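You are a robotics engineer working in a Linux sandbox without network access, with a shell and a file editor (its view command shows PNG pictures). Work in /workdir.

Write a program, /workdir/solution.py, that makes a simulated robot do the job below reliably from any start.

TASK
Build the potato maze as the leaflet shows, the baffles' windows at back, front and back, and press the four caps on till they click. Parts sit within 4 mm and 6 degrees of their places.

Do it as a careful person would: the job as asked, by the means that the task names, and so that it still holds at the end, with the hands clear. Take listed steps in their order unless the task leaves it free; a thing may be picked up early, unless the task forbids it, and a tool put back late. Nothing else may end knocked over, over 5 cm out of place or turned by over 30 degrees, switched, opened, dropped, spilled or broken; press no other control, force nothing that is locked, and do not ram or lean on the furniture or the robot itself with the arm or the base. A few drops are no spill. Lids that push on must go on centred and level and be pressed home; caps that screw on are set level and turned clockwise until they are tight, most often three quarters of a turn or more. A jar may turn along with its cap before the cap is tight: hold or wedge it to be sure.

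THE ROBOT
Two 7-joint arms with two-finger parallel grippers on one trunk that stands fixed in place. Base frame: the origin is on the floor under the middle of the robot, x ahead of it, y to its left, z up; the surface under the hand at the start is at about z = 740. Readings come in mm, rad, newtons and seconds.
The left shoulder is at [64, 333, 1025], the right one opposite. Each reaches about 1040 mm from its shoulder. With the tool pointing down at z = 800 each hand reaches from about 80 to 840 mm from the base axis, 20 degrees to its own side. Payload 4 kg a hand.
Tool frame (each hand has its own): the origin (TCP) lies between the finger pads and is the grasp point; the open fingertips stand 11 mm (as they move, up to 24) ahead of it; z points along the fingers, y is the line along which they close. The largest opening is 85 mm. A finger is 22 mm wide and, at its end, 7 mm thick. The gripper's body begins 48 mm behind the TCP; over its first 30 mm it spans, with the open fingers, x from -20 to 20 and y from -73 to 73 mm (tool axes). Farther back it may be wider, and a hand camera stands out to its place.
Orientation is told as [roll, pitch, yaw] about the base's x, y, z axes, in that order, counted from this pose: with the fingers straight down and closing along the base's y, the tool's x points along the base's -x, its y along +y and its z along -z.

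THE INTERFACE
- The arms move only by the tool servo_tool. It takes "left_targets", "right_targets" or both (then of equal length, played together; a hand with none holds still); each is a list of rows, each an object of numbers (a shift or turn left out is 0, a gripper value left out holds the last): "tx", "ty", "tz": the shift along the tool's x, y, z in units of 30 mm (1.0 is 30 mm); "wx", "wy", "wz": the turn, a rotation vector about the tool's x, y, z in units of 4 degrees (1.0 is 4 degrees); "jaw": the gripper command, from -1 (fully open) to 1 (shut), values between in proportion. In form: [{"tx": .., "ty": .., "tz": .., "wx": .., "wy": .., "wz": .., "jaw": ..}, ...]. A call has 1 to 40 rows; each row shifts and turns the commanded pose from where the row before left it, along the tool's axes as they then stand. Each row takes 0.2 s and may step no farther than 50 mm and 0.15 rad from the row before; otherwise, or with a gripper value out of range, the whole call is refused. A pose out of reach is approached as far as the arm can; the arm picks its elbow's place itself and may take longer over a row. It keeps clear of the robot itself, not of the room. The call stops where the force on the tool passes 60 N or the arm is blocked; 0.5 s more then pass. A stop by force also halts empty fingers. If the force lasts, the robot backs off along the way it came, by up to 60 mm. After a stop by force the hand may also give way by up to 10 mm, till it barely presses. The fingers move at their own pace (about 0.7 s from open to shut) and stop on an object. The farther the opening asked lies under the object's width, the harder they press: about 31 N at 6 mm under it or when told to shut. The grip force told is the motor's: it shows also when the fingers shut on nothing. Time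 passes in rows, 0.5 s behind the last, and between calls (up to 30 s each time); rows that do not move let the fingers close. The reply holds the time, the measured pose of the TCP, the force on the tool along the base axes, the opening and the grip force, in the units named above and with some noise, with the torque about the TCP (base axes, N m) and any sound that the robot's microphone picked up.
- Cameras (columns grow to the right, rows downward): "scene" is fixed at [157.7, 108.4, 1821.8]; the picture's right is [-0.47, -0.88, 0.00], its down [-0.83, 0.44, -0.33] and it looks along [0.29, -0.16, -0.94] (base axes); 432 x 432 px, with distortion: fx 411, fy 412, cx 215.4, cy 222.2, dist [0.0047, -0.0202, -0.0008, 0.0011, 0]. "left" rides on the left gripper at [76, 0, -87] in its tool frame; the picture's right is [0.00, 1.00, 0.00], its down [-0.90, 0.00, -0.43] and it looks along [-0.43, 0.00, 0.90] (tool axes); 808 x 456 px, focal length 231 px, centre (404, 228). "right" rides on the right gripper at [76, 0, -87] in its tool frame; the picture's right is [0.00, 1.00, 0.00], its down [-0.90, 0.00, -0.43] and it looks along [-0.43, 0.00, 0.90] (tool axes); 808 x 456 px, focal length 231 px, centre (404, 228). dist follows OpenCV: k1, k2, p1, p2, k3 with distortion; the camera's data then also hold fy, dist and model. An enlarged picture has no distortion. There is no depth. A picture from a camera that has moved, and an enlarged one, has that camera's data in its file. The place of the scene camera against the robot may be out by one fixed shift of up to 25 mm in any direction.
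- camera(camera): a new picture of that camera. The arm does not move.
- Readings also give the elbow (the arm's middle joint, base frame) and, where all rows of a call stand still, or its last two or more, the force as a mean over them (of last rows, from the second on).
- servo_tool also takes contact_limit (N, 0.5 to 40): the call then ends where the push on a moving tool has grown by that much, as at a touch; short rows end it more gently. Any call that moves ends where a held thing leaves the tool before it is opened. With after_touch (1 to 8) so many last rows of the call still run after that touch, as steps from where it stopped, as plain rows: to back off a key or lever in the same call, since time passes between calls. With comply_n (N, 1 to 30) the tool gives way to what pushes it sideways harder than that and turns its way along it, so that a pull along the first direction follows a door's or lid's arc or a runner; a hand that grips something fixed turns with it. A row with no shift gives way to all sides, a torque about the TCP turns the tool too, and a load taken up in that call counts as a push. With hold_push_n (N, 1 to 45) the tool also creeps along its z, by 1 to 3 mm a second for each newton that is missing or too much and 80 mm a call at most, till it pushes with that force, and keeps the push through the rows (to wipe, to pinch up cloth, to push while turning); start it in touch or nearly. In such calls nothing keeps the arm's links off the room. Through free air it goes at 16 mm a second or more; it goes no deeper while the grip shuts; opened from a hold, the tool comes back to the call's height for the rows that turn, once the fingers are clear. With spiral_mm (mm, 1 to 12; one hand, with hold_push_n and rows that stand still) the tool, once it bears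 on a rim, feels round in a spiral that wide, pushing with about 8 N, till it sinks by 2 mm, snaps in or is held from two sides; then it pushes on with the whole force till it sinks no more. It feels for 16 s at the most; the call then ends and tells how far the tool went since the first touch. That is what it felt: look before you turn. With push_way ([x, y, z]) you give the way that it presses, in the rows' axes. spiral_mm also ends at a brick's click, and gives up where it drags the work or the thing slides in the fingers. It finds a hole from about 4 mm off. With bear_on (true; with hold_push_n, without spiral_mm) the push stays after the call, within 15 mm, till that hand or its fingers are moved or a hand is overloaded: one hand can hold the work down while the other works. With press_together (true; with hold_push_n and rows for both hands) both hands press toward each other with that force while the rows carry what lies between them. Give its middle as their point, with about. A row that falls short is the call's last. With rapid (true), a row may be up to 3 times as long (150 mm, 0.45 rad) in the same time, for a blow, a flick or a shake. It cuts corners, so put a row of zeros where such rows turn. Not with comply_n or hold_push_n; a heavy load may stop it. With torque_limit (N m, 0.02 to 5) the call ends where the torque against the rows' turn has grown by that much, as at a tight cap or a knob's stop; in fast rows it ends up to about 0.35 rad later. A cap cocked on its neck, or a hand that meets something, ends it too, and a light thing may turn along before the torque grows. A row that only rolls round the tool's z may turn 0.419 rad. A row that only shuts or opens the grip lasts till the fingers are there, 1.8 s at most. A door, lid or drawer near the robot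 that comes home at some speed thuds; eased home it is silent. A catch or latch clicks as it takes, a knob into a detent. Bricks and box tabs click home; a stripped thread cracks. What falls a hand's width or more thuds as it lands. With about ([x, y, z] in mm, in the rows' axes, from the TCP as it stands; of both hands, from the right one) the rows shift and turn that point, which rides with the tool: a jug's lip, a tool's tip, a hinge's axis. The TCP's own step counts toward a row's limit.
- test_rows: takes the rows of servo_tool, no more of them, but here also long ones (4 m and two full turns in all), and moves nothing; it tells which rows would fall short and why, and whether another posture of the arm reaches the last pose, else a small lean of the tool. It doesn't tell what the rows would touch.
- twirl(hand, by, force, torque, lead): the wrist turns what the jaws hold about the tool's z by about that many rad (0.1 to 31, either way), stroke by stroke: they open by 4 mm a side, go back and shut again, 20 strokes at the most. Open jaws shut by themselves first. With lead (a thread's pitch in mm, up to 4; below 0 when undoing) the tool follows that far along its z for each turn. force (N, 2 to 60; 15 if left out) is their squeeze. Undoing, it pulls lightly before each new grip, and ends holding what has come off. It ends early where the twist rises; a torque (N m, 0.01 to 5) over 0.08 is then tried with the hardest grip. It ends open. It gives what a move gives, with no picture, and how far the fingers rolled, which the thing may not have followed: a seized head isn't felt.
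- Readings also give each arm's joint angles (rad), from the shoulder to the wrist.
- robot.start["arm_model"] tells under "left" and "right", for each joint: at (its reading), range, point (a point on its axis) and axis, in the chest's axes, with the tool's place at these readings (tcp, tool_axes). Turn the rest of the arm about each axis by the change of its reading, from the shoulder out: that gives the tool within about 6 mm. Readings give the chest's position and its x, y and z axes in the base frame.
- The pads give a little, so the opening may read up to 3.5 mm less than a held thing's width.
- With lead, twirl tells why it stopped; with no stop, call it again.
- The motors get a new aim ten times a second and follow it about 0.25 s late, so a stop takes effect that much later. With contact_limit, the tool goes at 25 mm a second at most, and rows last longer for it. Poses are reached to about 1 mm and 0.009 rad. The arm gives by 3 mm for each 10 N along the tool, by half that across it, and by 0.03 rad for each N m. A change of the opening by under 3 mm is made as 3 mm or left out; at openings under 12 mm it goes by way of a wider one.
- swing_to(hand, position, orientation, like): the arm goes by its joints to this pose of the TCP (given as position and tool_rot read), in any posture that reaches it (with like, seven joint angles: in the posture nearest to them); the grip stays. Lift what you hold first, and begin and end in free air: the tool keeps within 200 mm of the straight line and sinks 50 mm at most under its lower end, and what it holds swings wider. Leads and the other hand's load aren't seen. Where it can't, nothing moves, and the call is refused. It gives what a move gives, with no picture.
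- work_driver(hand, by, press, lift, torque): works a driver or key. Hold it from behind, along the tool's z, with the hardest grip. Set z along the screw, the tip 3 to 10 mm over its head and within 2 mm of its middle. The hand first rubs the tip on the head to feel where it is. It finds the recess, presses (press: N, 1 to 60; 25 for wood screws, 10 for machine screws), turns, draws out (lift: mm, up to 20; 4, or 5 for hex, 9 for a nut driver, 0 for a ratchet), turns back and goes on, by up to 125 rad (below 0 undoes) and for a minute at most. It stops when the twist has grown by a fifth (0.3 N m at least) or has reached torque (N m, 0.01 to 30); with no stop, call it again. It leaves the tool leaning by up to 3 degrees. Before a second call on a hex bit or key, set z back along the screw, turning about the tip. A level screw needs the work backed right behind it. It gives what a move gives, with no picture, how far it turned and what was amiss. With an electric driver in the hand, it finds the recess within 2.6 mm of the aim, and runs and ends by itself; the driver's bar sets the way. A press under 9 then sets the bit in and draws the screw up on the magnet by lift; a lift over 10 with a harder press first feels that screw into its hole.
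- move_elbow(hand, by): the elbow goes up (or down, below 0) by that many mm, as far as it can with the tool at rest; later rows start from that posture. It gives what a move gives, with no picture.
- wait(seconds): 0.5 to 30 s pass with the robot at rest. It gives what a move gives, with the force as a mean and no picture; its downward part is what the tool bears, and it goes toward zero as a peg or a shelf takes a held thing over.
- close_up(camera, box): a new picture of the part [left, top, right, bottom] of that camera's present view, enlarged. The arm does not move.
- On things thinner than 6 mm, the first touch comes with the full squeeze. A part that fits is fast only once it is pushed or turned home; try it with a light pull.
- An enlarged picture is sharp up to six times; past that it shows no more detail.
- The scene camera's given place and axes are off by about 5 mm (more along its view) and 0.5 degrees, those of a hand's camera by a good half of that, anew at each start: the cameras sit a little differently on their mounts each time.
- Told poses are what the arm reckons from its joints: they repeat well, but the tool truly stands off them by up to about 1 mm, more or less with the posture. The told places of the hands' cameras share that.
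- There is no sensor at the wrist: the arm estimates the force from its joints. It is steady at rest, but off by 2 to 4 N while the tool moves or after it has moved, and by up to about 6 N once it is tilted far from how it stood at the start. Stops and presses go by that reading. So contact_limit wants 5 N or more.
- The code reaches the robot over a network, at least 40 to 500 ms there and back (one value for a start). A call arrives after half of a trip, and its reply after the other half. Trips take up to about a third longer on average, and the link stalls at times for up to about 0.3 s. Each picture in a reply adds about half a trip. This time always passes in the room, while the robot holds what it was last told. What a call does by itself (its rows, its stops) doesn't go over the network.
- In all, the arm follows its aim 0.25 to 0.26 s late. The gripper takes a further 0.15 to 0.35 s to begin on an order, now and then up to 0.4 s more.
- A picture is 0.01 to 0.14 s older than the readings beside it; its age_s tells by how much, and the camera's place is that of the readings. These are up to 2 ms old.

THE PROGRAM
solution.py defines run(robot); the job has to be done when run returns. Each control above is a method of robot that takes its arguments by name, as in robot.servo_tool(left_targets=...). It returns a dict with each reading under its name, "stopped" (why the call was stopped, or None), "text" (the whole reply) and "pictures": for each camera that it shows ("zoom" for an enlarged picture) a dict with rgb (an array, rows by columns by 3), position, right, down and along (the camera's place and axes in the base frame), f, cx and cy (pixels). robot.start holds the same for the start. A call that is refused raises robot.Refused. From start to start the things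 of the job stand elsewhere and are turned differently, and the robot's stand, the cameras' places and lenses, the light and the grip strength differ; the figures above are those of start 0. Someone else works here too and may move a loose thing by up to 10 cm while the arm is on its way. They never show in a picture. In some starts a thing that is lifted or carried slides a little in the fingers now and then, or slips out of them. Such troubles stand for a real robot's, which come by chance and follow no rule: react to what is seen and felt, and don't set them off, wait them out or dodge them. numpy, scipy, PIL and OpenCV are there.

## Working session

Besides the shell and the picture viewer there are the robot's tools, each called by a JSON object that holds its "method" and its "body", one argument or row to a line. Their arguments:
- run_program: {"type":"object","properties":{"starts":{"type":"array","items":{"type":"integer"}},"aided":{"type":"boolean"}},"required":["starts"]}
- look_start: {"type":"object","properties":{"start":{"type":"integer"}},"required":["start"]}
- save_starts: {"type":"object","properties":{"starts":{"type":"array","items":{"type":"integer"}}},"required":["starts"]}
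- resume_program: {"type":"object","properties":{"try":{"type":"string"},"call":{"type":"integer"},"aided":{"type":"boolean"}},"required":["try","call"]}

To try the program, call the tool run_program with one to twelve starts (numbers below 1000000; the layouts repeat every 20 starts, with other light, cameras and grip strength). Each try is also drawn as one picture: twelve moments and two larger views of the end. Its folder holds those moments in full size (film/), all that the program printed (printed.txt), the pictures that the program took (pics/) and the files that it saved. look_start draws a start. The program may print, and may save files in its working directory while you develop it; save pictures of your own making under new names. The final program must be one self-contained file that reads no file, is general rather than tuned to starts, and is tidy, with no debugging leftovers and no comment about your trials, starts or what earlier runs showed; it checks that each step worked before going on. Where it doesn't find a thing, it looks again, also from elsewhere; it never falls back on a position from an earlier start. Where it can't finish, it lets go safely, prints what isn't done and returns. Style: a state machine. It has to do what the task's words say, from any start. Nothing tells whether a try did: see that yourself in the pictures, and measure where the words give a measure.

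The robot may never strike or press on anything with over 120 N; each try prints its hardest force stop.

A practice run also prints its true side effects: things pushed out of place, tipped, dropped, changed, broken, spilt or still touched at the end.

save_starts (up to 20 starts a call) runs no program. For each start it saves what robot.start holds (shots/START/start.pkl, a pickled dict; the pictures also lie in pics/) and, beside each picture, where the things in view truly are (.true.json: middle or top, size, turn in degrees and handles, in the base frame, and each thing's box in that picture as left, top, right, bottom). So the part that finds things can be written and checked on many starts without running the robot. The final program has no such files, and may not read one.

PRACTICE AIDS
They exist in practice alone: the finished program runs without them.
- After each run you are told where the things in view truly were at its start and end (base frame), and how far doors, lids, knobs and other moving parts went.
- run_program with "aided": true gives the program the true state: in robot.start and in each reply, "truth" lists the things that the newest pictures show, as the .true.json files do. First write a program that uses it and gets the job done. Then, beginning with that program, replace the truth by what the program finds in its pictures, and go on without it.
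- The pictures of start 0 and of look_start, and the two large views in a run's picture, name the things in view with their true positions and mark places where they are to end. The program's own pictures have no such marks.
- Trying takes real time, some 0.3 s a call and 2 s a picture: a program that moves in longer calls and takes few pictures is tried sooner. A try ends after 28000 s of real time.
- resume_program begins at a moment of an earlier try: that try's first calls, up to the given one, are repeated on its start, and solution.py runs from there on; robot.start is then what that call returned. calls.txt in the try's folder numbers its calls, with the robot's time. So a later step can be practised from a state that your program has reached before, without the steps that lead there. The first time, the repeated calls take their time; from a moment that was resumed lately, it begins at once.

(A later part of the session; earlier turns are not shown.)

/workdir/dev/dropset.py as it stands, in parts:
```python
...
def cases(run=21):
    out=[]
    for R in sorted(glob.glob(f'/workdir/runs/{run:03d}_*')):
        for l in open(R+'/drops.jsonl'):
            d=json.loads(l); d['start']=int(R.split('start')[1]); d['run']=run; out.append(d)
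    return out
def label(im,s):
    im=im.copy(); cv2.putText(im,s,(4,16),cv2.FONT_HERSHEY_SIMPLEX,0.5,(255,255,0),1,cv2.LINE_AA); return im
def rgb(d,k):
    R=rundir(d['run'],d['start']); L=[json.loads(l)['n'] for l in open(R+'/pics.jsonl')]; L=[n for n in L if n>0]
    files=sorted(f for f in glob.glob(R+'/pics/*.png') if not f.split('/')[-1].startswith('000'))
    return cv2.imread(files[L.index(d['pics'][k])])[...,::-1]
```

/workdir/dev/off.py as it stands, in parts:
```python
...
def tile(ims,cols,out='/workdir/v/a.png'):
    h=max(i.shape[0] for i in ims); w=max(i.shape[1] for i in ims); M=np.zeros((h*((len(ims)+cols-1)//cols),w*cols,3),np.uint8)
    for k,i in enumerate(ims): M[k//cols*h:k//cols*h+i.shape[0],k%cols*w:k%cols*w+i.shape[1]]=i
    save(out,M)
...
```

```bash
cd /workdir && cat dev/log.py dev/resume.py dev/build.sh dev/t_pin.py dev/dropset.py dev/e6.py
```

```text
# ======== development logging (not part of the final program)
import json as _json, time as _time, traceback as _tb
np.set_printoptions(precision=2, suppress=True, linewidth=220)
_S = dict(n=0, truth={}, B=None, log=None, stop=None)
def _w(*a):
    _S['log'].write(' '.join(str(x) for x in a) + '\n'); _S['log'].flush()
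def _f(F): return f"{F.place}{np.degrees(Rotation.from_matrix(F.axes).as_euler('xyz'))}"
def _dump(F): return None if F is None else [F.place.tolist(), F.axes.tolist()]
_call0 = Link.call
def _call(self, tool, **a):
    r = _call0(self, tool, **a); _S['n'] += 1
    if tool == 'servo_tool':
        side = 'left' if 'left_targets' in a else 'right'
        o = {k: v for k, v in a.items() if 'targets' not in k}
        heard = [l for l in r['text'].splitlines() if 'heard' in l]
        _w(f"  #{_S['n']} t{r['clock']:.0f} {side[0]} {len(a[side + '_targets'])}r {o or ''} p{np.array(r[side + '_position'])} F{np.array(r[side + '_contact_force'])} w{r[side + '_gripper_width']} q{np.array(r[side + '_joint angles'])} ey{r[side + '_elbow'][1]:.0f}", (r['stopped'] or '')[:60], heard or '')
    elif tool in ('move_elbow', 'swing_to'):
        side = a['hand']; _w(f"  #{_S['n']} t{r['clock']:.0f} {side[0]} {tool} p{np.array(r[side + '_position'])} q{np.array(r[side + '_joint angles'])} ey{r[side + '_elbow'][1]:.0f}", (r['stopped'] or '')[:60])
    if r.get('truth'):
        T = r['truth']; T = T.get('things', T) if isinstance(T, dict) else T
        _S['last_truth'] = T
        if tool in ('camera', 'close_up'):
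            _S['tf'].write(_json.dumps([_S['n'], T]) + '\n'); _S['tf'].flush()
    return r
Link.call = _call
_pic0 = Picture.__init__
def _pic(self, data, hand):
    _pic0(self, data, hand); self.n = _S['n']; b = _S['B'].bench
    _S['pf'].write(_json.dumps(dict(n=self.n, side=hand.side, mount=hand.mount.tolist(), width=hand.width, tool=_dump(hand.pose),
        things=[(t.name, getattr(t.holder, 'name', getattr(t.holder, 'side', None)), _dump(t.offset)) for t in b.kit])) + '\n'); _S['pf'].flush()
Picture.__init__ = _pic
_TN = {BASE: 'maze base', POT: 'clay pot', POTATO: 'seed potato', LID: 'maze lid', CAP: 'post cap', POST: 'corner post', BAFFLE: 'black baffle',
       WINDOW_WALL: 'window wall', SHORT_WALL: 'short wall', LONG_WALL: 'long wall', PANE: 'clear pane'}
def _vs(thing):
    c = thing.pose.at((thing.shape.low + thing.shape.high) / 2)
    T = [t for t in _S.get('last_truth', []) if t['name'] == _TN.get(thing.shape)]
    if not T: return ''
    t = min(T, key=lambda t: np.linalg.norm(c - t['centre']))
    dy = np.degrees(wrap(thing.pose.yaw - np.radians(t['yaw']), 2 * np.pi / thing.shape.symmetry)) if thing.shape.symmetry else 0
    return f"TRUTH d{np.round(c - t['centre'], 1)} dyaw {dy:.1f} tilt {t['tilt']}"
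_fit0 = fit
def fit(thing, pictures, spread, others=(), pivot=None):
    before = thing.pose; ref = pivot or before
    s = _fit0(thing, pictures, spread, others, pivot)
    d = ref.inverse() @ thing.pose @ before.inverse() @ ref
    _w(f"    fit {thing.name} {[p.n for p in pictures]} s{spread[0]:.1f} -> {s:.2f} d{_f(d)}", _vs(thing), pictures[0].hand.mount * [1, 1, 1, 1e3, 1e3, 1e3] if len(spread) > 6 else '')
    return s
_search0 = search
def search(things, picture, centre, radius, yaws, count=3):
    r = _search0(things, picture, centre, radius, yaws, count)
    _w(f"    search {things[0].name} [{picture.n}] r{radius}", [(round(s, 2), *np.round(p.place[:2]).tolist(), round(np.degrees(p.yaw))) for s, p in r]); return r
def _state(name):
    f0 = getattr(Builder, name)
    def f(self):
        _w(f"== {name} {self.steps[0].part.name if self.steps else ''} #{_S['n']} t{self.link.readings['clock']:.0f} real{_time.time() - _S['t0']:.0f}")
        try: return f0(self)
        except Setback as e:
            _w('!! SETBACK', e); print(f"[#{_S['n']} {name}]", end=' '); raise
    setattr(Builder, name, f)
for _n in [n for n in 'survey calibrate take_stock approach take align insert let_go inspect press clear_away recover give_up retrieve review finish'.split() if hasattr(Builder, n)]: _state(_n)
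_plan0 = Builder.plan_grasp
def _plan(self, *a):
    _plan0(self, *a); t = self.step.part.pose.upright() @ self.grasp
    _w(f"    plan {self.hand.side} lean {np.degrees(self.grasp.lean):.0f} twist {np.degrees(self.hand.twist(t)):.0f} spare {self.hand.spare_reach(t):.0f}")
Builder.plan_grasp = _plan
def run(robot):
    _S.update(log=open('log.txt', 'w'), pf=open('pics.jsonl', 'w'), tf=open('truth.jsonl', 'w'), t0=_time.time(), n=0)
    if robot.start.get('truth'):
        T = robot.start['truth']; _S['last_truth'] = T.get('things', T) if isinstance(T, dict) else T
    _S['B'] = Builder(robot)
    try: _S['B'].run()
    except Exception:
        _w(_tb.format_exc()); raise
    print(f"calls {_S['n']} clock {_S['B'].link.readings['clock']:.0f} real {_time.time() - _S['t0']:.0f}")

# ======== dev: restore the bench of an earlier try
def _restore(B, rundir, n, keep=None):
    L = [_json.loads(l) for l in open(f'/workdir/runs/{rundir}/pics.jsonl')]
    bench = B.bench
    for d in L:
        if d['n'] <= n: bench.hands[d['side'] == 'right'].mount = np.array(d['mount']); last = d
    by = {t.name: t for t in bench.kit}; by.update(left=bench.hands[0], right=bench.hands[1])
    names = [t[0] for t in last['things']]
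    for name, holder, off in last['things']: by[name].holder = by.get(holder); by[name].offset = Frame(*off) if off else None
    bench.kit = [t for t in bench.kit if t.name in names or t.name == keep]
    bench.calibrated = set(bench.hands); B.hand = bench.hands[last['side'] == 'right']
    if keep:
        while B.step.part.name != keep: B.steps.pop(0)
        by[keep].holder = by[keep].offset = None if keep not in names else by[keep].offset
    return by
def _truth(shape, near):
    T = [t for t in _S.get('last_truth', []) if t['name'] == _TN[shape]]
    return min(T, key=lambda t: np.linalg.norm(np.array(t['centre']) - near)) if T else None
#!/bin/bash
cd /workdir; cat src/*.py > solution.py; cp solution.py dev/sol.py; if [ -n "$1" ]; then cat "$@" >> solution.py; fi; python3 -m py_compile solution.py && echo built
from t_hunt import *
def pinpoint(shape,pictures,centre,like,others,log):
    tries=[]
    t=Thing('x',shape,None)
    def refine(pose,spread):
        t.offset=pose; s=fit(t,pictures,spread,others,Frame(pose.at(shape.middle),pose.axes)); return s,t.pose
    size=np.linalg.norm(shape.high-shape.middle)
    spread=np.r_[[2.0]*3,2/np.maximum(size/2.5,size-(shape.high-shape.middle))]
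    for sc,pose in hunt(shape,pictures,centre,30,like):
        s,p=refine(pose,spread); tries.append((s,sc,p))
    return sorted(tries,key=lambda x:-x[0])
def one(d):
    P,b,part=setup(d); t0=time.time(); shape=MARKED[part.shape]
    like=[t for t in b.things if np.array_equal(t.shape.colour,part.shape.colour) and t.shape in MARKED]
    c=np.array(d['truth']['centre']); r=pinpoint(shape,P[2:],c+np.random.default_rng(1).normal(size=3)*7,like,b.things,None)
    return d,r,f"{d['start']}@{d['pics'][0]} {d['name']:12s} t{d['truth']['tilt']:3d} {time.time()-t0:.0f}s | "+' '.join(f'{s:.2f}({sc:.2f}) e{np.linalg.norm(p.at(shape.middle)-c):.0f} t{deg(np.arccos(p.axes[2,2])):.0f};' for s,sc,p in r[:4])
if __name__=='__main__':
    C=[d for d in cases() if d['truth'] and len(d['pics'])>2 and (d['truth']['tilt']>7 or d['mode']=='carry')]
    if len(sys.argv)>1: C=[d for d in C if any(a in d['name'] or a==f"{d['start']}@{d['pics'][0]}" for a in sys.argv[1:])]
    out={}
    with Pool(2) as pool:
        for d,r,s in pool.imap(one,sorted(C,key=lambda d:d['name'])): print(s,flush=True); out[d['start'],d['pics'][0]]=r
    pickle.dump(out,open('/workdir/v/pin.pkl','wb'))
from off import *
def cases(run=21):
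    out=[]
    for R in sorted(glob.glob(f'/workdir/runs/{run:03d}_*')):
        for l in open(R+'/drops.jsonl'):
            d=json.loads(l); d['start']=int(R.split('start')[1]); d['run']=run; out.append(d)
    return out
def label(im,s):
    im=im.copy(); cv2.putText(im,s,(4,16),cv2.FONT_HERSHEY_SIMPLEX,0.5,(255,255,0),1,cv2.LINE_AA); return im
def rgb(d,k):
    R=rundir(d['run'],d['start']); L=[json.loads(l)['n'] for l in open(R+'/pics.jsonl')]; L=[n for n in L if n>0]
    files=sorted(f for f in glob.glob(R+'/pics/*.png') if not f.split('/')[-1].startswith('000'))
    return cv2.imread(files[L.index(d['pics'][k])])[...,::-1]

def _exp(B):
    by = _restore(B, '021_start107', 108, 'baffle 2'); bench = B.bench; hand = bench.hands[0]; part = by['baffle 2']
    part.offset = Frame([382.19, 196.79, 742.0], Rotation.from_matrix([[0.1765, 0.0, 0.9842], [0.9843, 0.0, -0.1765], [0, 1, 0]]).as_matrix())
    mid = part.pose.at(part.shape.middle); W = 81
    def status(s):
        hand.look(hand.pose.at([[0,0,15]]) + 70*np.vstack([np.eye(3),-np.eye(3)])*[1,1,.3]); r = [x['centre'] for x in _S['last_truth'] if x['name']=='maze base']; t = _truth(part.shape, mid); _w('STATUS', s, t['centre'], t['tilt'], t['yaw'], t.get('foot_top_z')); print(s, r, t['centre'], t['tilt'], t.get('foot_top_z'), hand.reading('contact_force'), hand.width, hand.reading('gripper_force'))
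    W = 50
    # drag by the face towards the base, then pivot against it
    base = bench.base.pose; y = base.axes[:, 1] * np.sign(base.local(mid)[1]); S = 90
    x = np.cross(y, UP); yaw = heading(x)
    if abs(hand.twist(tool_pose(mid, yaw))) > 1.6: yaw += np.pi
    edge = base.place + 67 * y; print('gap', (mid - edge) @ y - 45, 'yaw', np.degrees(wrap(heading(part.pose.axes[:, 0]) - heading(y), np.pi)))
    on = tool_pose(mid + (2 + finger_reach(40)) * UP, yaw)
    hand.travel(on.raised(15), bench.safe_height(hand), 40)
    hand.move([on.raised(-8)], 8, contact_limit=7); dz = hand.pose.place[2] - on.place[2]; print(dz); status('touch')
    hand.move([on.raised(dz - 6)], 20); status('pressed')
    dy = wrap(heading(y) - heading(part.pose.axes[:, 0]), np.pi)
    hand.move([Frame(on.raised(dz - 6).place - 13 * y, turn(dy) @ on.axes)], 20); status('dragged')
    hand.move([hand.aim.raised(20)], 30); status('up')
    t = _truth(part.shape, mid); mid = np.array(t['centre']); gap = (mid - edge) @ y - 45; print('gap', gap)
    print('rack', bench.rack.distance(np.array([mid + 45 * y])))
    foot = mid - (gap + 45) * y; foot[2] = 740 + dz
    side = np.sign(tool_pose(mid, yaw).axes[:, 1] @ y)
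    def T(a, inward=0.0, w=W, lift=0.0):
        a = np.radians(a); nail = foot + (S - inward) * (np.cos(a) * y + np.sin(a) * UP) + lift * UP
        axes = spin(-x * 5.0 / W) @ tool_pose(mid, yaw).axes
        return Frame(nail, axes).moved(0, -side * w / 2, -finger_reach(w))
    hand.go(T(0, -gap - 4, lift=15), opening=W); hand.move([T(0, -gap - 4, lift=-8)], 8, contact_limit=7); d2 = hand.pose.place[2] - T(0, -gap - 4).place[2]; print(d2); status('down')
    hand.move([T(0, -gap - 4, lift=d2), T(0, 6, lift=d2)], 10); status('pushed')
    last = 0
    for th in (8, 20, 40, 60, 75, 85):
        print(hand.move([T(a, 6 + np.interp(a, [0, 10, 60, 90], [0, 2, 8, 8])) for a in np.linspace(last, th, 9)[1:]], 30)); last = th
        status(f'theta {th}')
    hand.move([hand.aim.raised(30)], 30); status('lifted')
Builder.run = _exp
```

```bash
cd /workdir && cat dev/off.py dev/ed.py dev/sumr.py dev/drops.py; ls runs | tail -30
```

```text
"""offline helpers: load logged pictures as Picture objects, draw overlays"""
import sys,glob,json,time; sys.path.insert(0,'/workdir/dev')
from sol import *
import vis
from vis import save,truth
np.set_printoptions(precision=2,suppress=True,linewidth=200)
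rad,deg=np.radians,np.degrees
ML=np.array([-0.94,3.54,0.03,.00577,.00748,-.00584]); MR=np.array([-3.71,-0.27,-4.96,.0005,-.0011,-.0025])
class H: pass
def pic(path,mount=np.zeros(6),width=85):
    d=vis.load(path); h=H(); h.mount=np.array(mount,float); h.width=width
    cam=Frame(d['position'],Rotation.from_matrix(np.array([d['right'],d['down'],d['along']]).T).as_matrix())
    h.pose=cam@Frame(CAMERA_PLACE,CAMERA_AXES).inverse()
    p=Picture(d,h); p.tool=h.pose; p.rgb=d['rgb']; return p
def P(run,n,m=np.zeros(6),width=85): return pic(glob.glob(f'/workdir/runs/{run:03d}_*/pics/{n:03d}_*.png')[0],m,width)
def draw(p,things,others=(),scale=1,crop=None,gripper=False,gain=1):
    im=cv2.resize(np.clip(p.rgb*float(gain),0,255).astype(np.uint8),None,fx=scale,fy=scale,interpolation=cv2.INTER_CUBIC); U=[]
    for t in things:
        e=t.outline(p.camera.place,[p.gripper,*things,*others]); u=p.project(t.pose.at(e[:,:3]))*scale; U.append(u)
        for a in u:
            if 0<=a[0]<im.shape[1] and 0<=a[1]<im.shape[0]: im[int(a[1]),int(a[0])]=(0,255,255); im[int(a[1]),min(int(a[0])+1,im.shape[1]-1)]=(0,255,255)
    if gripper:
        for b in p.gripper.shape.boxes[[0,2,3,4,5]]:
            c=p.project(p.gripper.pose.at(Shape([b]).corners))*scale
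            cv2.polylines(im,[cv2.convexHull(c.astype(np.int32))],True,(255,0,255),1)
    if crop:
        u=np.vstack(U); lo=np.maximum(u.min(0)-crop,0).astype(int); hi=(u.max(0)+crop).astype(int); im=im[lo[1]:hi[1],lo[0]:hi[0]]
    return im
def tile(ims,cols,out='/workdir/v/a.png'):
    h=max(i.shape[0] for i in ims); w=max(i.shape[1] for i in ims); M=np.zeros((h*((len(ims)+cols-1)//cols),w*cols,3),np.uint8)
    for k,i in enumerate(ims): M[k//cols*h:k//cols*h+i.shape[0],k%cols*w:k%cols*w+i.shape[1]]=i
    save(out,M)
def fmt(F): return f'{F.place} rot {deg(Rotation.from_matrix(F.axes).as_euler("xyz"))}'
class _L:
    def __init__(s): s.readings={f'{h}_{k}':v for h in('left','right') for k,v in (('position',[0,0,0]),('tool_rot',[0,0,0]),('gripper_width',85))}
def rundir(run,start): return glob.glob(f'/workdir/runs/{run:03d}_start{start}*')[0]
def RP(run,start,n,side=None):
    """the picture of call n with the mount and the bench of that moment"""
    R=rundir(run,start); L=[json.loads(l) for l in open(R+'/pics.jsonl')]
    files=sorted(f for f in glob.glob(R+'/pics/*.png') if not f.split('/')[-1].startswith('000'))
    later=[d for d in L if d['n']>0]
    if n==0: d=[d for d in L if d['n']==0 and d['side']==side][0]; f=R+f'/pics/000_{side}.png'
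    else: k=[d['n'] for d in later].index(n); d=later[k]; f=files[k]
    link=_L(); b=Bench(link); hand=b.hands[d['side']=='right']; hand.mount=np.array(d['mount'])
    tool=Frame(*d['tool']); s=d['side']
    link.readings.update({s+'_position':tool.place,s+'_tool_rot':Rotation.from_matrix(tool.axes@np.diag([-1.,1,-1])).as_euler('xyz'),s+'_gripper_width':d['width']})
    by={t.name:t for t in b.kit}; by.update(left=b.hands[0],right=b.hands[1])
    for name,holder,off in d['things']:
        if name in by: by[name].holder=by.get(holder); by[name].offset=Frame(*off) if off else None
    data=vis.load(f); p=Picture(data,hand); p.rgb=data['rgb']; p.file=f
    return p,b
import glob
def sub(a,b,n=1):
    hits=[p for p in sorted(glob.glob('/workdir/src/*.py')) if a in open(p).read()]
    assert len(hits)==1,(hits,a)
    s=open(hits[0]).read(); assert n==0 or s.count(a)==n,(s.count(a),a)
    open(hits[0],'w').write(s.replace(a,b))
def between(start,end,new):
    hits=[p for p in sorted(glob.glob('/workdir/src/*.py')) if start in open(p).read()]
    assert len(hits)==1,(hits,start)
    s=open(hits[0]).read(); assert s.count(start)==1,start; i=s.index(start); j=s.index(end,i+1) if end else len(s)
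    open(hits[0],'w').write(s[:i]+new+s[j:])
"""compact per-part summary of a run log"""
import sys,re,glob
for R in sys.argv[1:]:
    print('#####',R); state=''; line=''; part=None
    for l in open(R+'/log.txt'):
        if l.startswith('=='):
            m=re.match(r'== (\w+) (.*?) ?#(\d+)',l); state=m[1]
            if state in('approach','press','survey'): print(line); line=f'{m[2][:8] or state} #{m[3]}:'
            line+=' |'+state[:3]
        elif l.startswith('!!'): line+=' !!'+l[11:60].strip()
        elif l.startswith('    fit'):
            m=re.match(r'    fit (.*?) \[.*?-> (\S+)',l); t=re.search(r'TRUTH d\[(.*?)\]',l)
            e=''
            if t: v=[float(x) for x in t[1].split()]; e=f'({(v[0]**2+v[1]**2)**.5:.1f})'
            line+=f' {m[1][:2]}{m[2][1:]}{e}'
        elif l.startswith('    search'): line+=' S'
        elif 'stopped' in l: line+=' *'
        elif 'snap' in l: line+=' SNAP'+re.search(r'F\[.*?\]',l)[0]
    print(line)

# ======== dev: lets parts go on purpose and photographs where they end
import os as _os
_rng = np.random.default_rng()
_D = dict(mode=None, rows=None)
_servo0 = Hand.servo
def _servo(self, rows, **o):
    if _D['rows'] and len(rows) >= 3:
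        lo, hi = _D['rows']; k = min(len(rows) - 1, int(_rng.integers(lo, max(lo + 1, min(hi, len(rows)))))); _D['rows'] = None
        rows = rows[:k + 4]; rows[k]['jaw'] = 1 - (self.width + 12) / 42.5
        _servo0(self, rows, **o); _servo0(self, [{'tx': 0.0}] * 3); self.forget_aim()
        raise _Dropped()
    return _servo0(self, rows, **o)
Hand.servo = _servo
class _Dropped(Exception): pass
def _drops(B):
    bench = B.bench; state = B.survey
    while state != B.choose:
        try: state = state()
        except Setback: B.setbacks += 1; state = B.survey
    out = open('drops.jsonl', 'w'); lost = set()
    while B.steps:
        part = B.step.part
        need = {POTATO: [bench.pot], CAP: [bench.lid]}.get(part.shape, B.step.guides)
        p = {POT: .25, POTATO: .7, BAFFLE: .4, POST: .12, LID: .4, CAP: .4}.get(part.shape, .55)
        if part is bench.posts[3]: p = .4
        mode = _rng.choice(['lift', 'carry', 'descent'], p=[.4, .4, .2]) if _rng.random() < p else None
        if lost & set(need): mode = _rng.choice(['lift', 'carry']); B.step.guides = ()
        B.choose(); state = B.approach; n = len(B.steps)
        rise0 = B.rise
        try:
            while len(B.steps) == n:
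                if state == B.take and mode == 'lift':
                    def rise(): _D['rows'] = (2, 7); rise0()
                    B.rise = rise
                if state == B.align and mode == 'carry': _D['rows'] = (1, 30)
                if state == B.insert and mode == 'descent':
                    B.hand.straighten(); tool, _ = B.best_seating(B.hand, part.offset.inverse(), B.seat())
                    B.hand.go(tool.raised(B.hand.aim.place[2] - tool.place[2]))
                    _D['rows'] = (0, 5); B.hand.go(tool.raised(B.step.depth + 12), speed=60)
                    _D['rows'] = None
                state = state()
            continue
        except _Dropped: pass
        except Setback as e:
            _w('DEV setback', e); _D['rows'] = None; mode = 'fail'
            B.hand.jaws(B.step.grip.opening)
        finally: B.rise = rise0
        hand = B.hand; where = hand.pose.place.copy(); lost.add(part); part.holder, part.offset = None, None; B.steps.pop(0); bench.kit.remove(part)
        try:
            B.rise(); hand.jaws(85); pics = []
            for shift, twist in (([-50, 0], 1.4), ([-50, 0], -1.4)):
                spot = where[:2] + shift; yaw = heading(spot - hand.shoulder[:2]) + twist * hand.outward
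                hand.travel(hand.within_reach(tool_pose([*spot, TABLE + 260], yaw).moved(x=-70)), bench.safe_height(hand))
                pics.append(hand.look().n)
            known = [t.pose.at((t.shape.low + t.shape.high) / 2) for t in bench.things if t.shape is part.shape] + _D.setdefault(part.shape, [])
            T = [t for t in _S['last_truth'] if t['name'] == _TN[part.shape] and all(np.linalg.norm(k - t['centre']) > 8 for k in known)]
            t = min(T, key=lambda t: flat_distance(t['centre'], where)) if T else None
            if t:
                c = np.array(t['centre']); _D[part.shape].append(c); r = np.linalg.norm(t['size']) / 2 + 15
                for twist in (-1.4, 0.6):
                    yaw = heading(c - hand.shoulder) + twist * hand.outward
                    hand.travel(hand.within_reach(tool_pose([*c[:2], TABLE + 190], yaw).moved(x=-90)), bench.safe_height(hand))
                    pics.append(hand.look(c + r * np.vstack([np.eye(3), -np.eye(3)])).n)
            out.write(_json.dumps(dict(name=part.name, mode=str(mode), where=where.tolist(), pics=pics, truth=t)) + '\n'); out.flush()
        except Setback as e: _w('DEV setback in looking', e)
Builder.run = _drops
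020_start61
020_start62
020_start64
020_start65
020_start66
020_start67
020_start73
020_start74
020_start76
020_start77
020_start78
020_start79
021_start100
021_start101
021_start102
021_start103
021_start104
021_start105
021_start106
021_start107
021_start108
021_start109
021_start110
021_start111
022_start107
023_start107
024_start107
025_start107
026_start107
027_start107
```

```bash
cd /workdir/dev && cat t_hunt.py | head -30; cat > t_v.py <<'E'
from dropset import *
C=[d for d in cases() if d['truth'] and len(d['pics'])>2]
for d in C:
    if d['truth']['tilt']>7 or d['mode']=='carry': print(d['start'],d['pics'][0],d['name'],d['mode'],d['truth']['tilt'],np.round(d['truth']['centre']),end=' | ')
ims=[]
for d in C:
    if d['name']=='potato':
        im=rgb(d,2); h,w=im.shape[:2]
        ims.append(label(cv2.resize(im[:,w//2-h//2:w//2+h//2],(240,240),interpolation=cv2.INTER_AREA),f"{d['start']}@{d['pics'][0]} t{d['truth']['tilt']}"))
tile(ims,5)
E
python3 t_v.py
```

```text
from dropset import *
import pickle
from multiprocessing import Pool
def setup(d):
    P=[RP(d['run'],d['start'],n) for n in d['pics']]; b=P[0][1]
    L={json.loads(l)['n']:json.loads(l) for l in open(rundir(d['run'],d['start'])+'/pics.jsonl')}
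    names=[t[0] for t in L[d['pics'][0]]['things']]; part=[t for t in b.kit if t.name==d['name']][0]
    b.kit=[t for t in b.kit if t.name in names]
    return [p for p,_ in P],b,part
def one(d):
    P,b,part=setup(d); t0=time.time(); shape=MARKED[part.shape]
    like=[t for t in b.things if np.array_equal(t.shape.colour,part.shape.colour) and t.shape in MARKED]
    r=hunt(shape,P[:2],np.array(d['where']),230,like)
    e=[np.linalg.norm(p.at(shape.middle)-d['truth']['centre']) for s,p in r]
    k=int(np.argmin(e))
    return d,r,f"{d['start']}@{d['pics'][0]} {d['name']:12s} t{d['truth']['tilt']:3d} {time.time()-t0:.0f}s best#{k} err {e[k]:.0f} sc {r[k][0]:.2f} tilt {deg(np.arccos(r[k][1].axes[2,2])):.0f} | "+' '.join(f'{s:.2f}/{x:.0f}' for (s,p),x in list(zip(r,e))[:4])
if __name__=='__main__':
    C=[d for d in cases() if d['truth'] and len(d['pics'])>2 and (d['truth']['tilt']>7 or d['mode']=='carry')]
    if len(sys.argv)>1: C=[d for d in C if any(a in d['name'] or a==f"{d['start']}@{d['pics'][0]}" for a in sys.argv[1:])]
    out={}
    with Pool(2) as pool:
        for d,r,s in pool.imap(one,sorted(C,key=lambda d:d['name'])): print(s,flush=True); out[d['start'],d['pics'][0]]=r
    pickle.dump(out,open('/workdir/v/hunt.pkl','wb'))
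100 77 baffle 1 carry 90 [332. -22. 766.] | 100 151 baffle 3 fail 23 [361. -87. 813.] | 100 316 long wall carry 107 [ 403. -166.  755.] | 100 336 clear pane carry 72 [321.  72. 755.] | 101 58 potato carry 0 [ 488. -196.  772.] | 101 298 short wall carry 27 [609. 170. 835.] | 101 337 clear pane carry 106 [511. 113. 757.] | 101 358 lid carry 12 [469.  85. 767.] | 102 59 potato carry 98 [398. -70. 757.] | 102 190 post 3 carry 87 [ 487. -160.  763.] | 102 288 clear pane carry 46 [371.  87. 818.] | 103 56 potato carry 97 [498.  85. 780.] | 103 77 baffle 1 carry 77 [480. 235. 761.] | 103 220 post 4 carry 75 [ 527. -182.  765.] | 103 309 clear pane carry 74 [474. 204. 756.] | 104 61 potato descent 54 [479.  85. 811.] | 104 311 clear pane carry 8 [601. 253. 807.] | 104 368 cap 2 lift 180 [ 474. -227.  752.] | 105 64 potato descent 64 [387. -25. 809.] | 105 243 window wall carry 90 [302. 184. 784.] | 105 282 long wall carry 90 [564.  -6. 742.] | 105 362 cap 2 carry 89 [473.  38. 774.] | 106 59 potato carry 100 [ 397. -219.  759.] | 106 105 baffle 2 carry 69 [397. 132. 759.] | 106 190 post 3 carry 90 [ 334. -152.  750.] | 106 233 window wall carry 73 [506. 278. 761.] | 106 290 clear pane carry 90 [494. 284. 764.] | 106 331 cap 1 carry 0 [ 437. -204.  752.] | 107 102 baffle 2 descent 90 [432. 188. 742.] | 107 222 post 4 carry 0 [412. -19. 802.] | 107 245 window wall carry 90 [636.  37. 742.] | 107 264 short wall lift 12 [538. 336. 798.] | 107 327 lid carry 18 [413. -42. 787.] | 108 110 baffle 2 descent 104 [598. 152. 757.] | 108 182 post 2 fail 90 [708. 107. 750.] | 108 246 window wall carry 90 [545. 271. 764.] | 108 324 lid carry 7 [ 617. -197.  770.] | 108 345 cap 1 carry 0 [467. 107. 772.] | 109 37 pot carry 79 [419.  63. 788.] | 109 99 baffle 2 descent 70 [493. 167. 809.] | 109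 119 baffle 3 carry 90 [595. 133. 742.] | 109 189 post 3 fail 90 [403. 160. 774.] | 109 296 long wall fail 74 [570. 187. 758.] | 109 316 clear pane carry 90 [284. 161. 742.] | 109 337 lid carry 12 [347. 104. 782.] | 109 358 cap 1 carry 0 [382. -33. 752.] | 110 63 potato descent 13 [463.  -9. 814.] | 110 308 clear pane carry 0 [610.  97. 785.] | 111 66 potato descent 75 [471.  40. 805.] | 111 204 post 3 carry 90 [ 581. -245.  750.] | 111 265 short wall carry 77 [440. 127. 756.] | 111 307 clear pane carry 16 [529. 110. 786.] | 111 328 lid carry 3 [ 554. -295.  777.] | 
```

View /workdir/v/a.png

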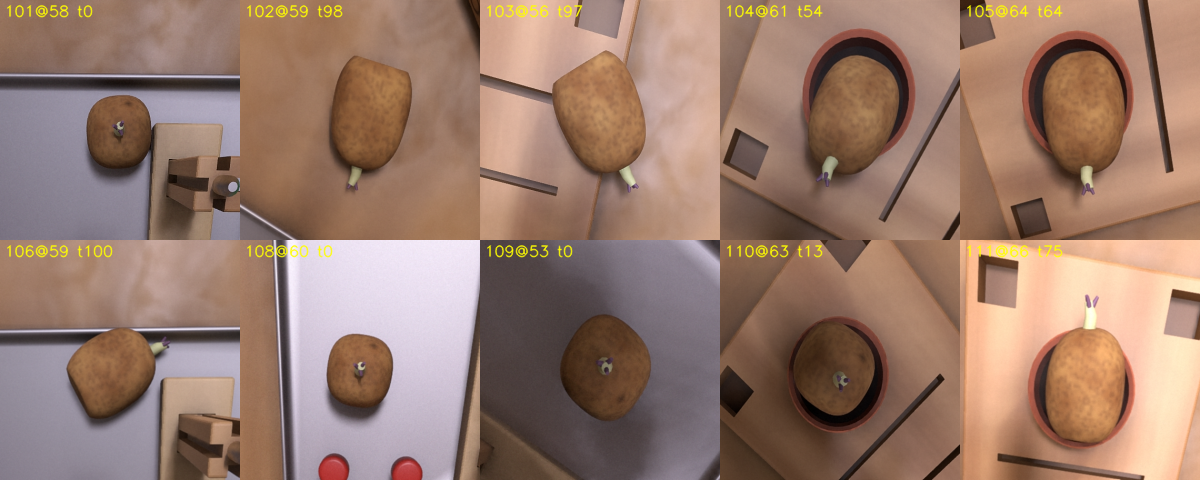

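```bash
cd /workdir/dev && cat > t_v.py <<'E'
from dropset import *
C=[d for d in cases() if d['truth'] and len(d['pics'])>2 and (d['truth']['tilt']>7 or d['mode']=='carry')]
ims=[]
for d in C:
    if any(k in d['name'] for k in('wall','pane','baffle')):
        im=rgb(d,2); h,w=im.shape[:2]
        ims.append(label(cv2.resize(im[:,max(0,w//2-int(h*.62)):w//2+int(h*.62)],(260,210),interpolation=cv2.INTER_AREA),f"{d['start']}@{d['pics'][0]} {d['name'][:5]} t{d['truth']['tilt']}"))
print(len(ims)); tile(ims,6)
E
python3 t_v.py
```

```text
27
```

View /workdir/v/a.png

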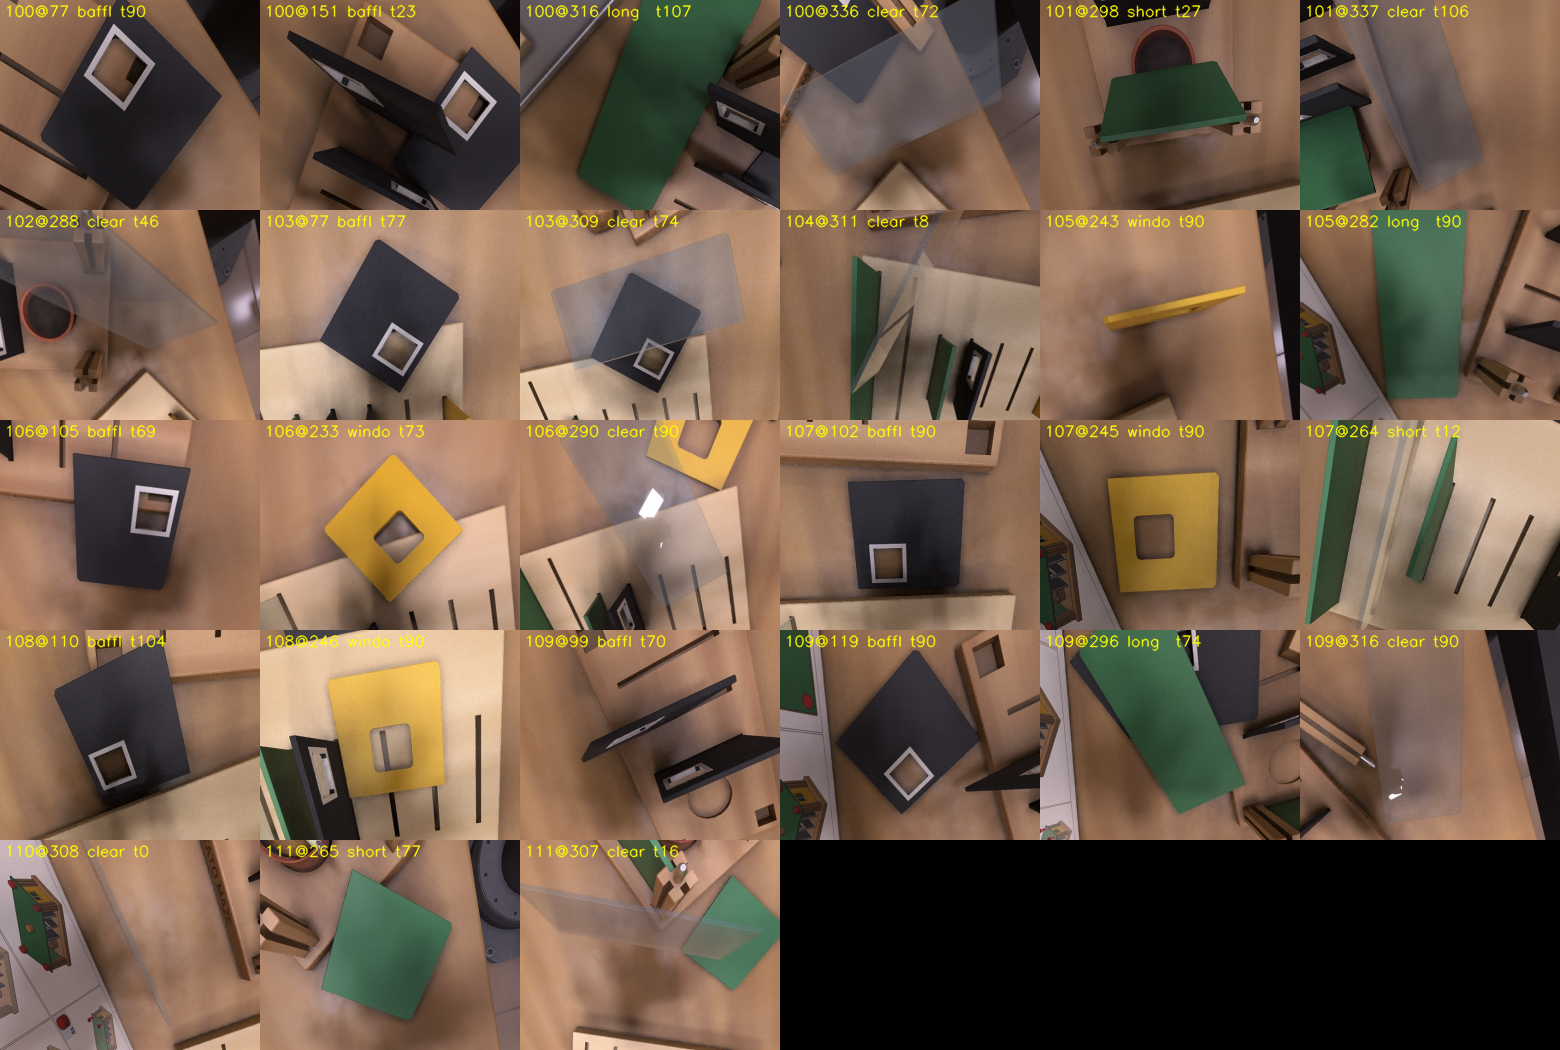

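```bash
cd /workdir/dev && cat > t_c.py <<'E'
from dropset import *
C=[d for d in cases() if d['truth'] and len(d['pics'])>2 and d['name']=='potato']
pts={ (102,):None}
for d in C:
    im=rgb(d,2).astype(np.float32); h,w=im.shape[:2]; im=cv2.GaussianBlur(im,(0,0),0.9)+12
    L=np.log(im); rg=L[...,0]-L[...,1]; gb=L[...,1]-L[...,2]
    m=(rg<0.13)&(gb>0.12); m[:,:w//2-h//2]=0; m[:,w//2+h//2:]=0
    print(d['start'],d['truth']['tilt'],m.sum(),np.median(rg[m]) if m.any() else 0,np.median(gb[m]) if m.any() else 0, 'body',np.median(rg[h//2-25:h//2+25,w//2-25:w//2+25]).round(2),np.median(gb[h//2-25:h//2+25,w//2-25:w//2+25]).round(2), d['truth']['size'])
ims=[]
for d in C:
    if d['truth']['tilt']<20:
      for k in (2,3):
        im=rgb(d,k); h,w=im.shape[:2]
        ims.append(label(cv2.resize(im[h//4:3*h//4,w//2-h//4:w//2+h//4],(200,200),interpolation=cv2.INTER_CUBIC),f"{d['start']}@{d['pics'][0]} t{d['truth']['tilt']}"))
tile(ims,8)
E
python3 t_c.py
```

```text
101 0 250 0.032717466 0.17182183 body 0.34 0.31 [37.0, 37.0, 55.0]
102 98 574 0.051709414 0.2660513 body 0.37 0.41 [37.0, 37.0, 55.0]
103 97 692 0.005634308 0.18445706 body 0.28 0.33 [37.0, 37.0, 55.0]
104 54 809 0.0015215874 0.18152046 body 0.3 0.31 [37.0, 37.0, 55.0]
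105 64 737 0.04483509 0.23466206 body 0.33 0.39 [37.0, 37.0, 55.0]
106 100 463 0.02039671 0.20253325 body 0.35 0.34 [37.0, 37.0, 55.0]
108 0 147 0.05786276 0.1676426 body 0.36 0.34 [37.0, 37.0, 55.0]
109 0 305 0.069381714 0.20612288 body 0.34 0.35 [37.0, 37.0, 55.0]
110 13 362 0.08955884 0.23001051 body 0.34 0.34 [37.0, 37.0, 55.0]
111 75 21670 0.10979009 0.1645248 body 0.34 0.39 [37.0, 37.0, 55.0]
```

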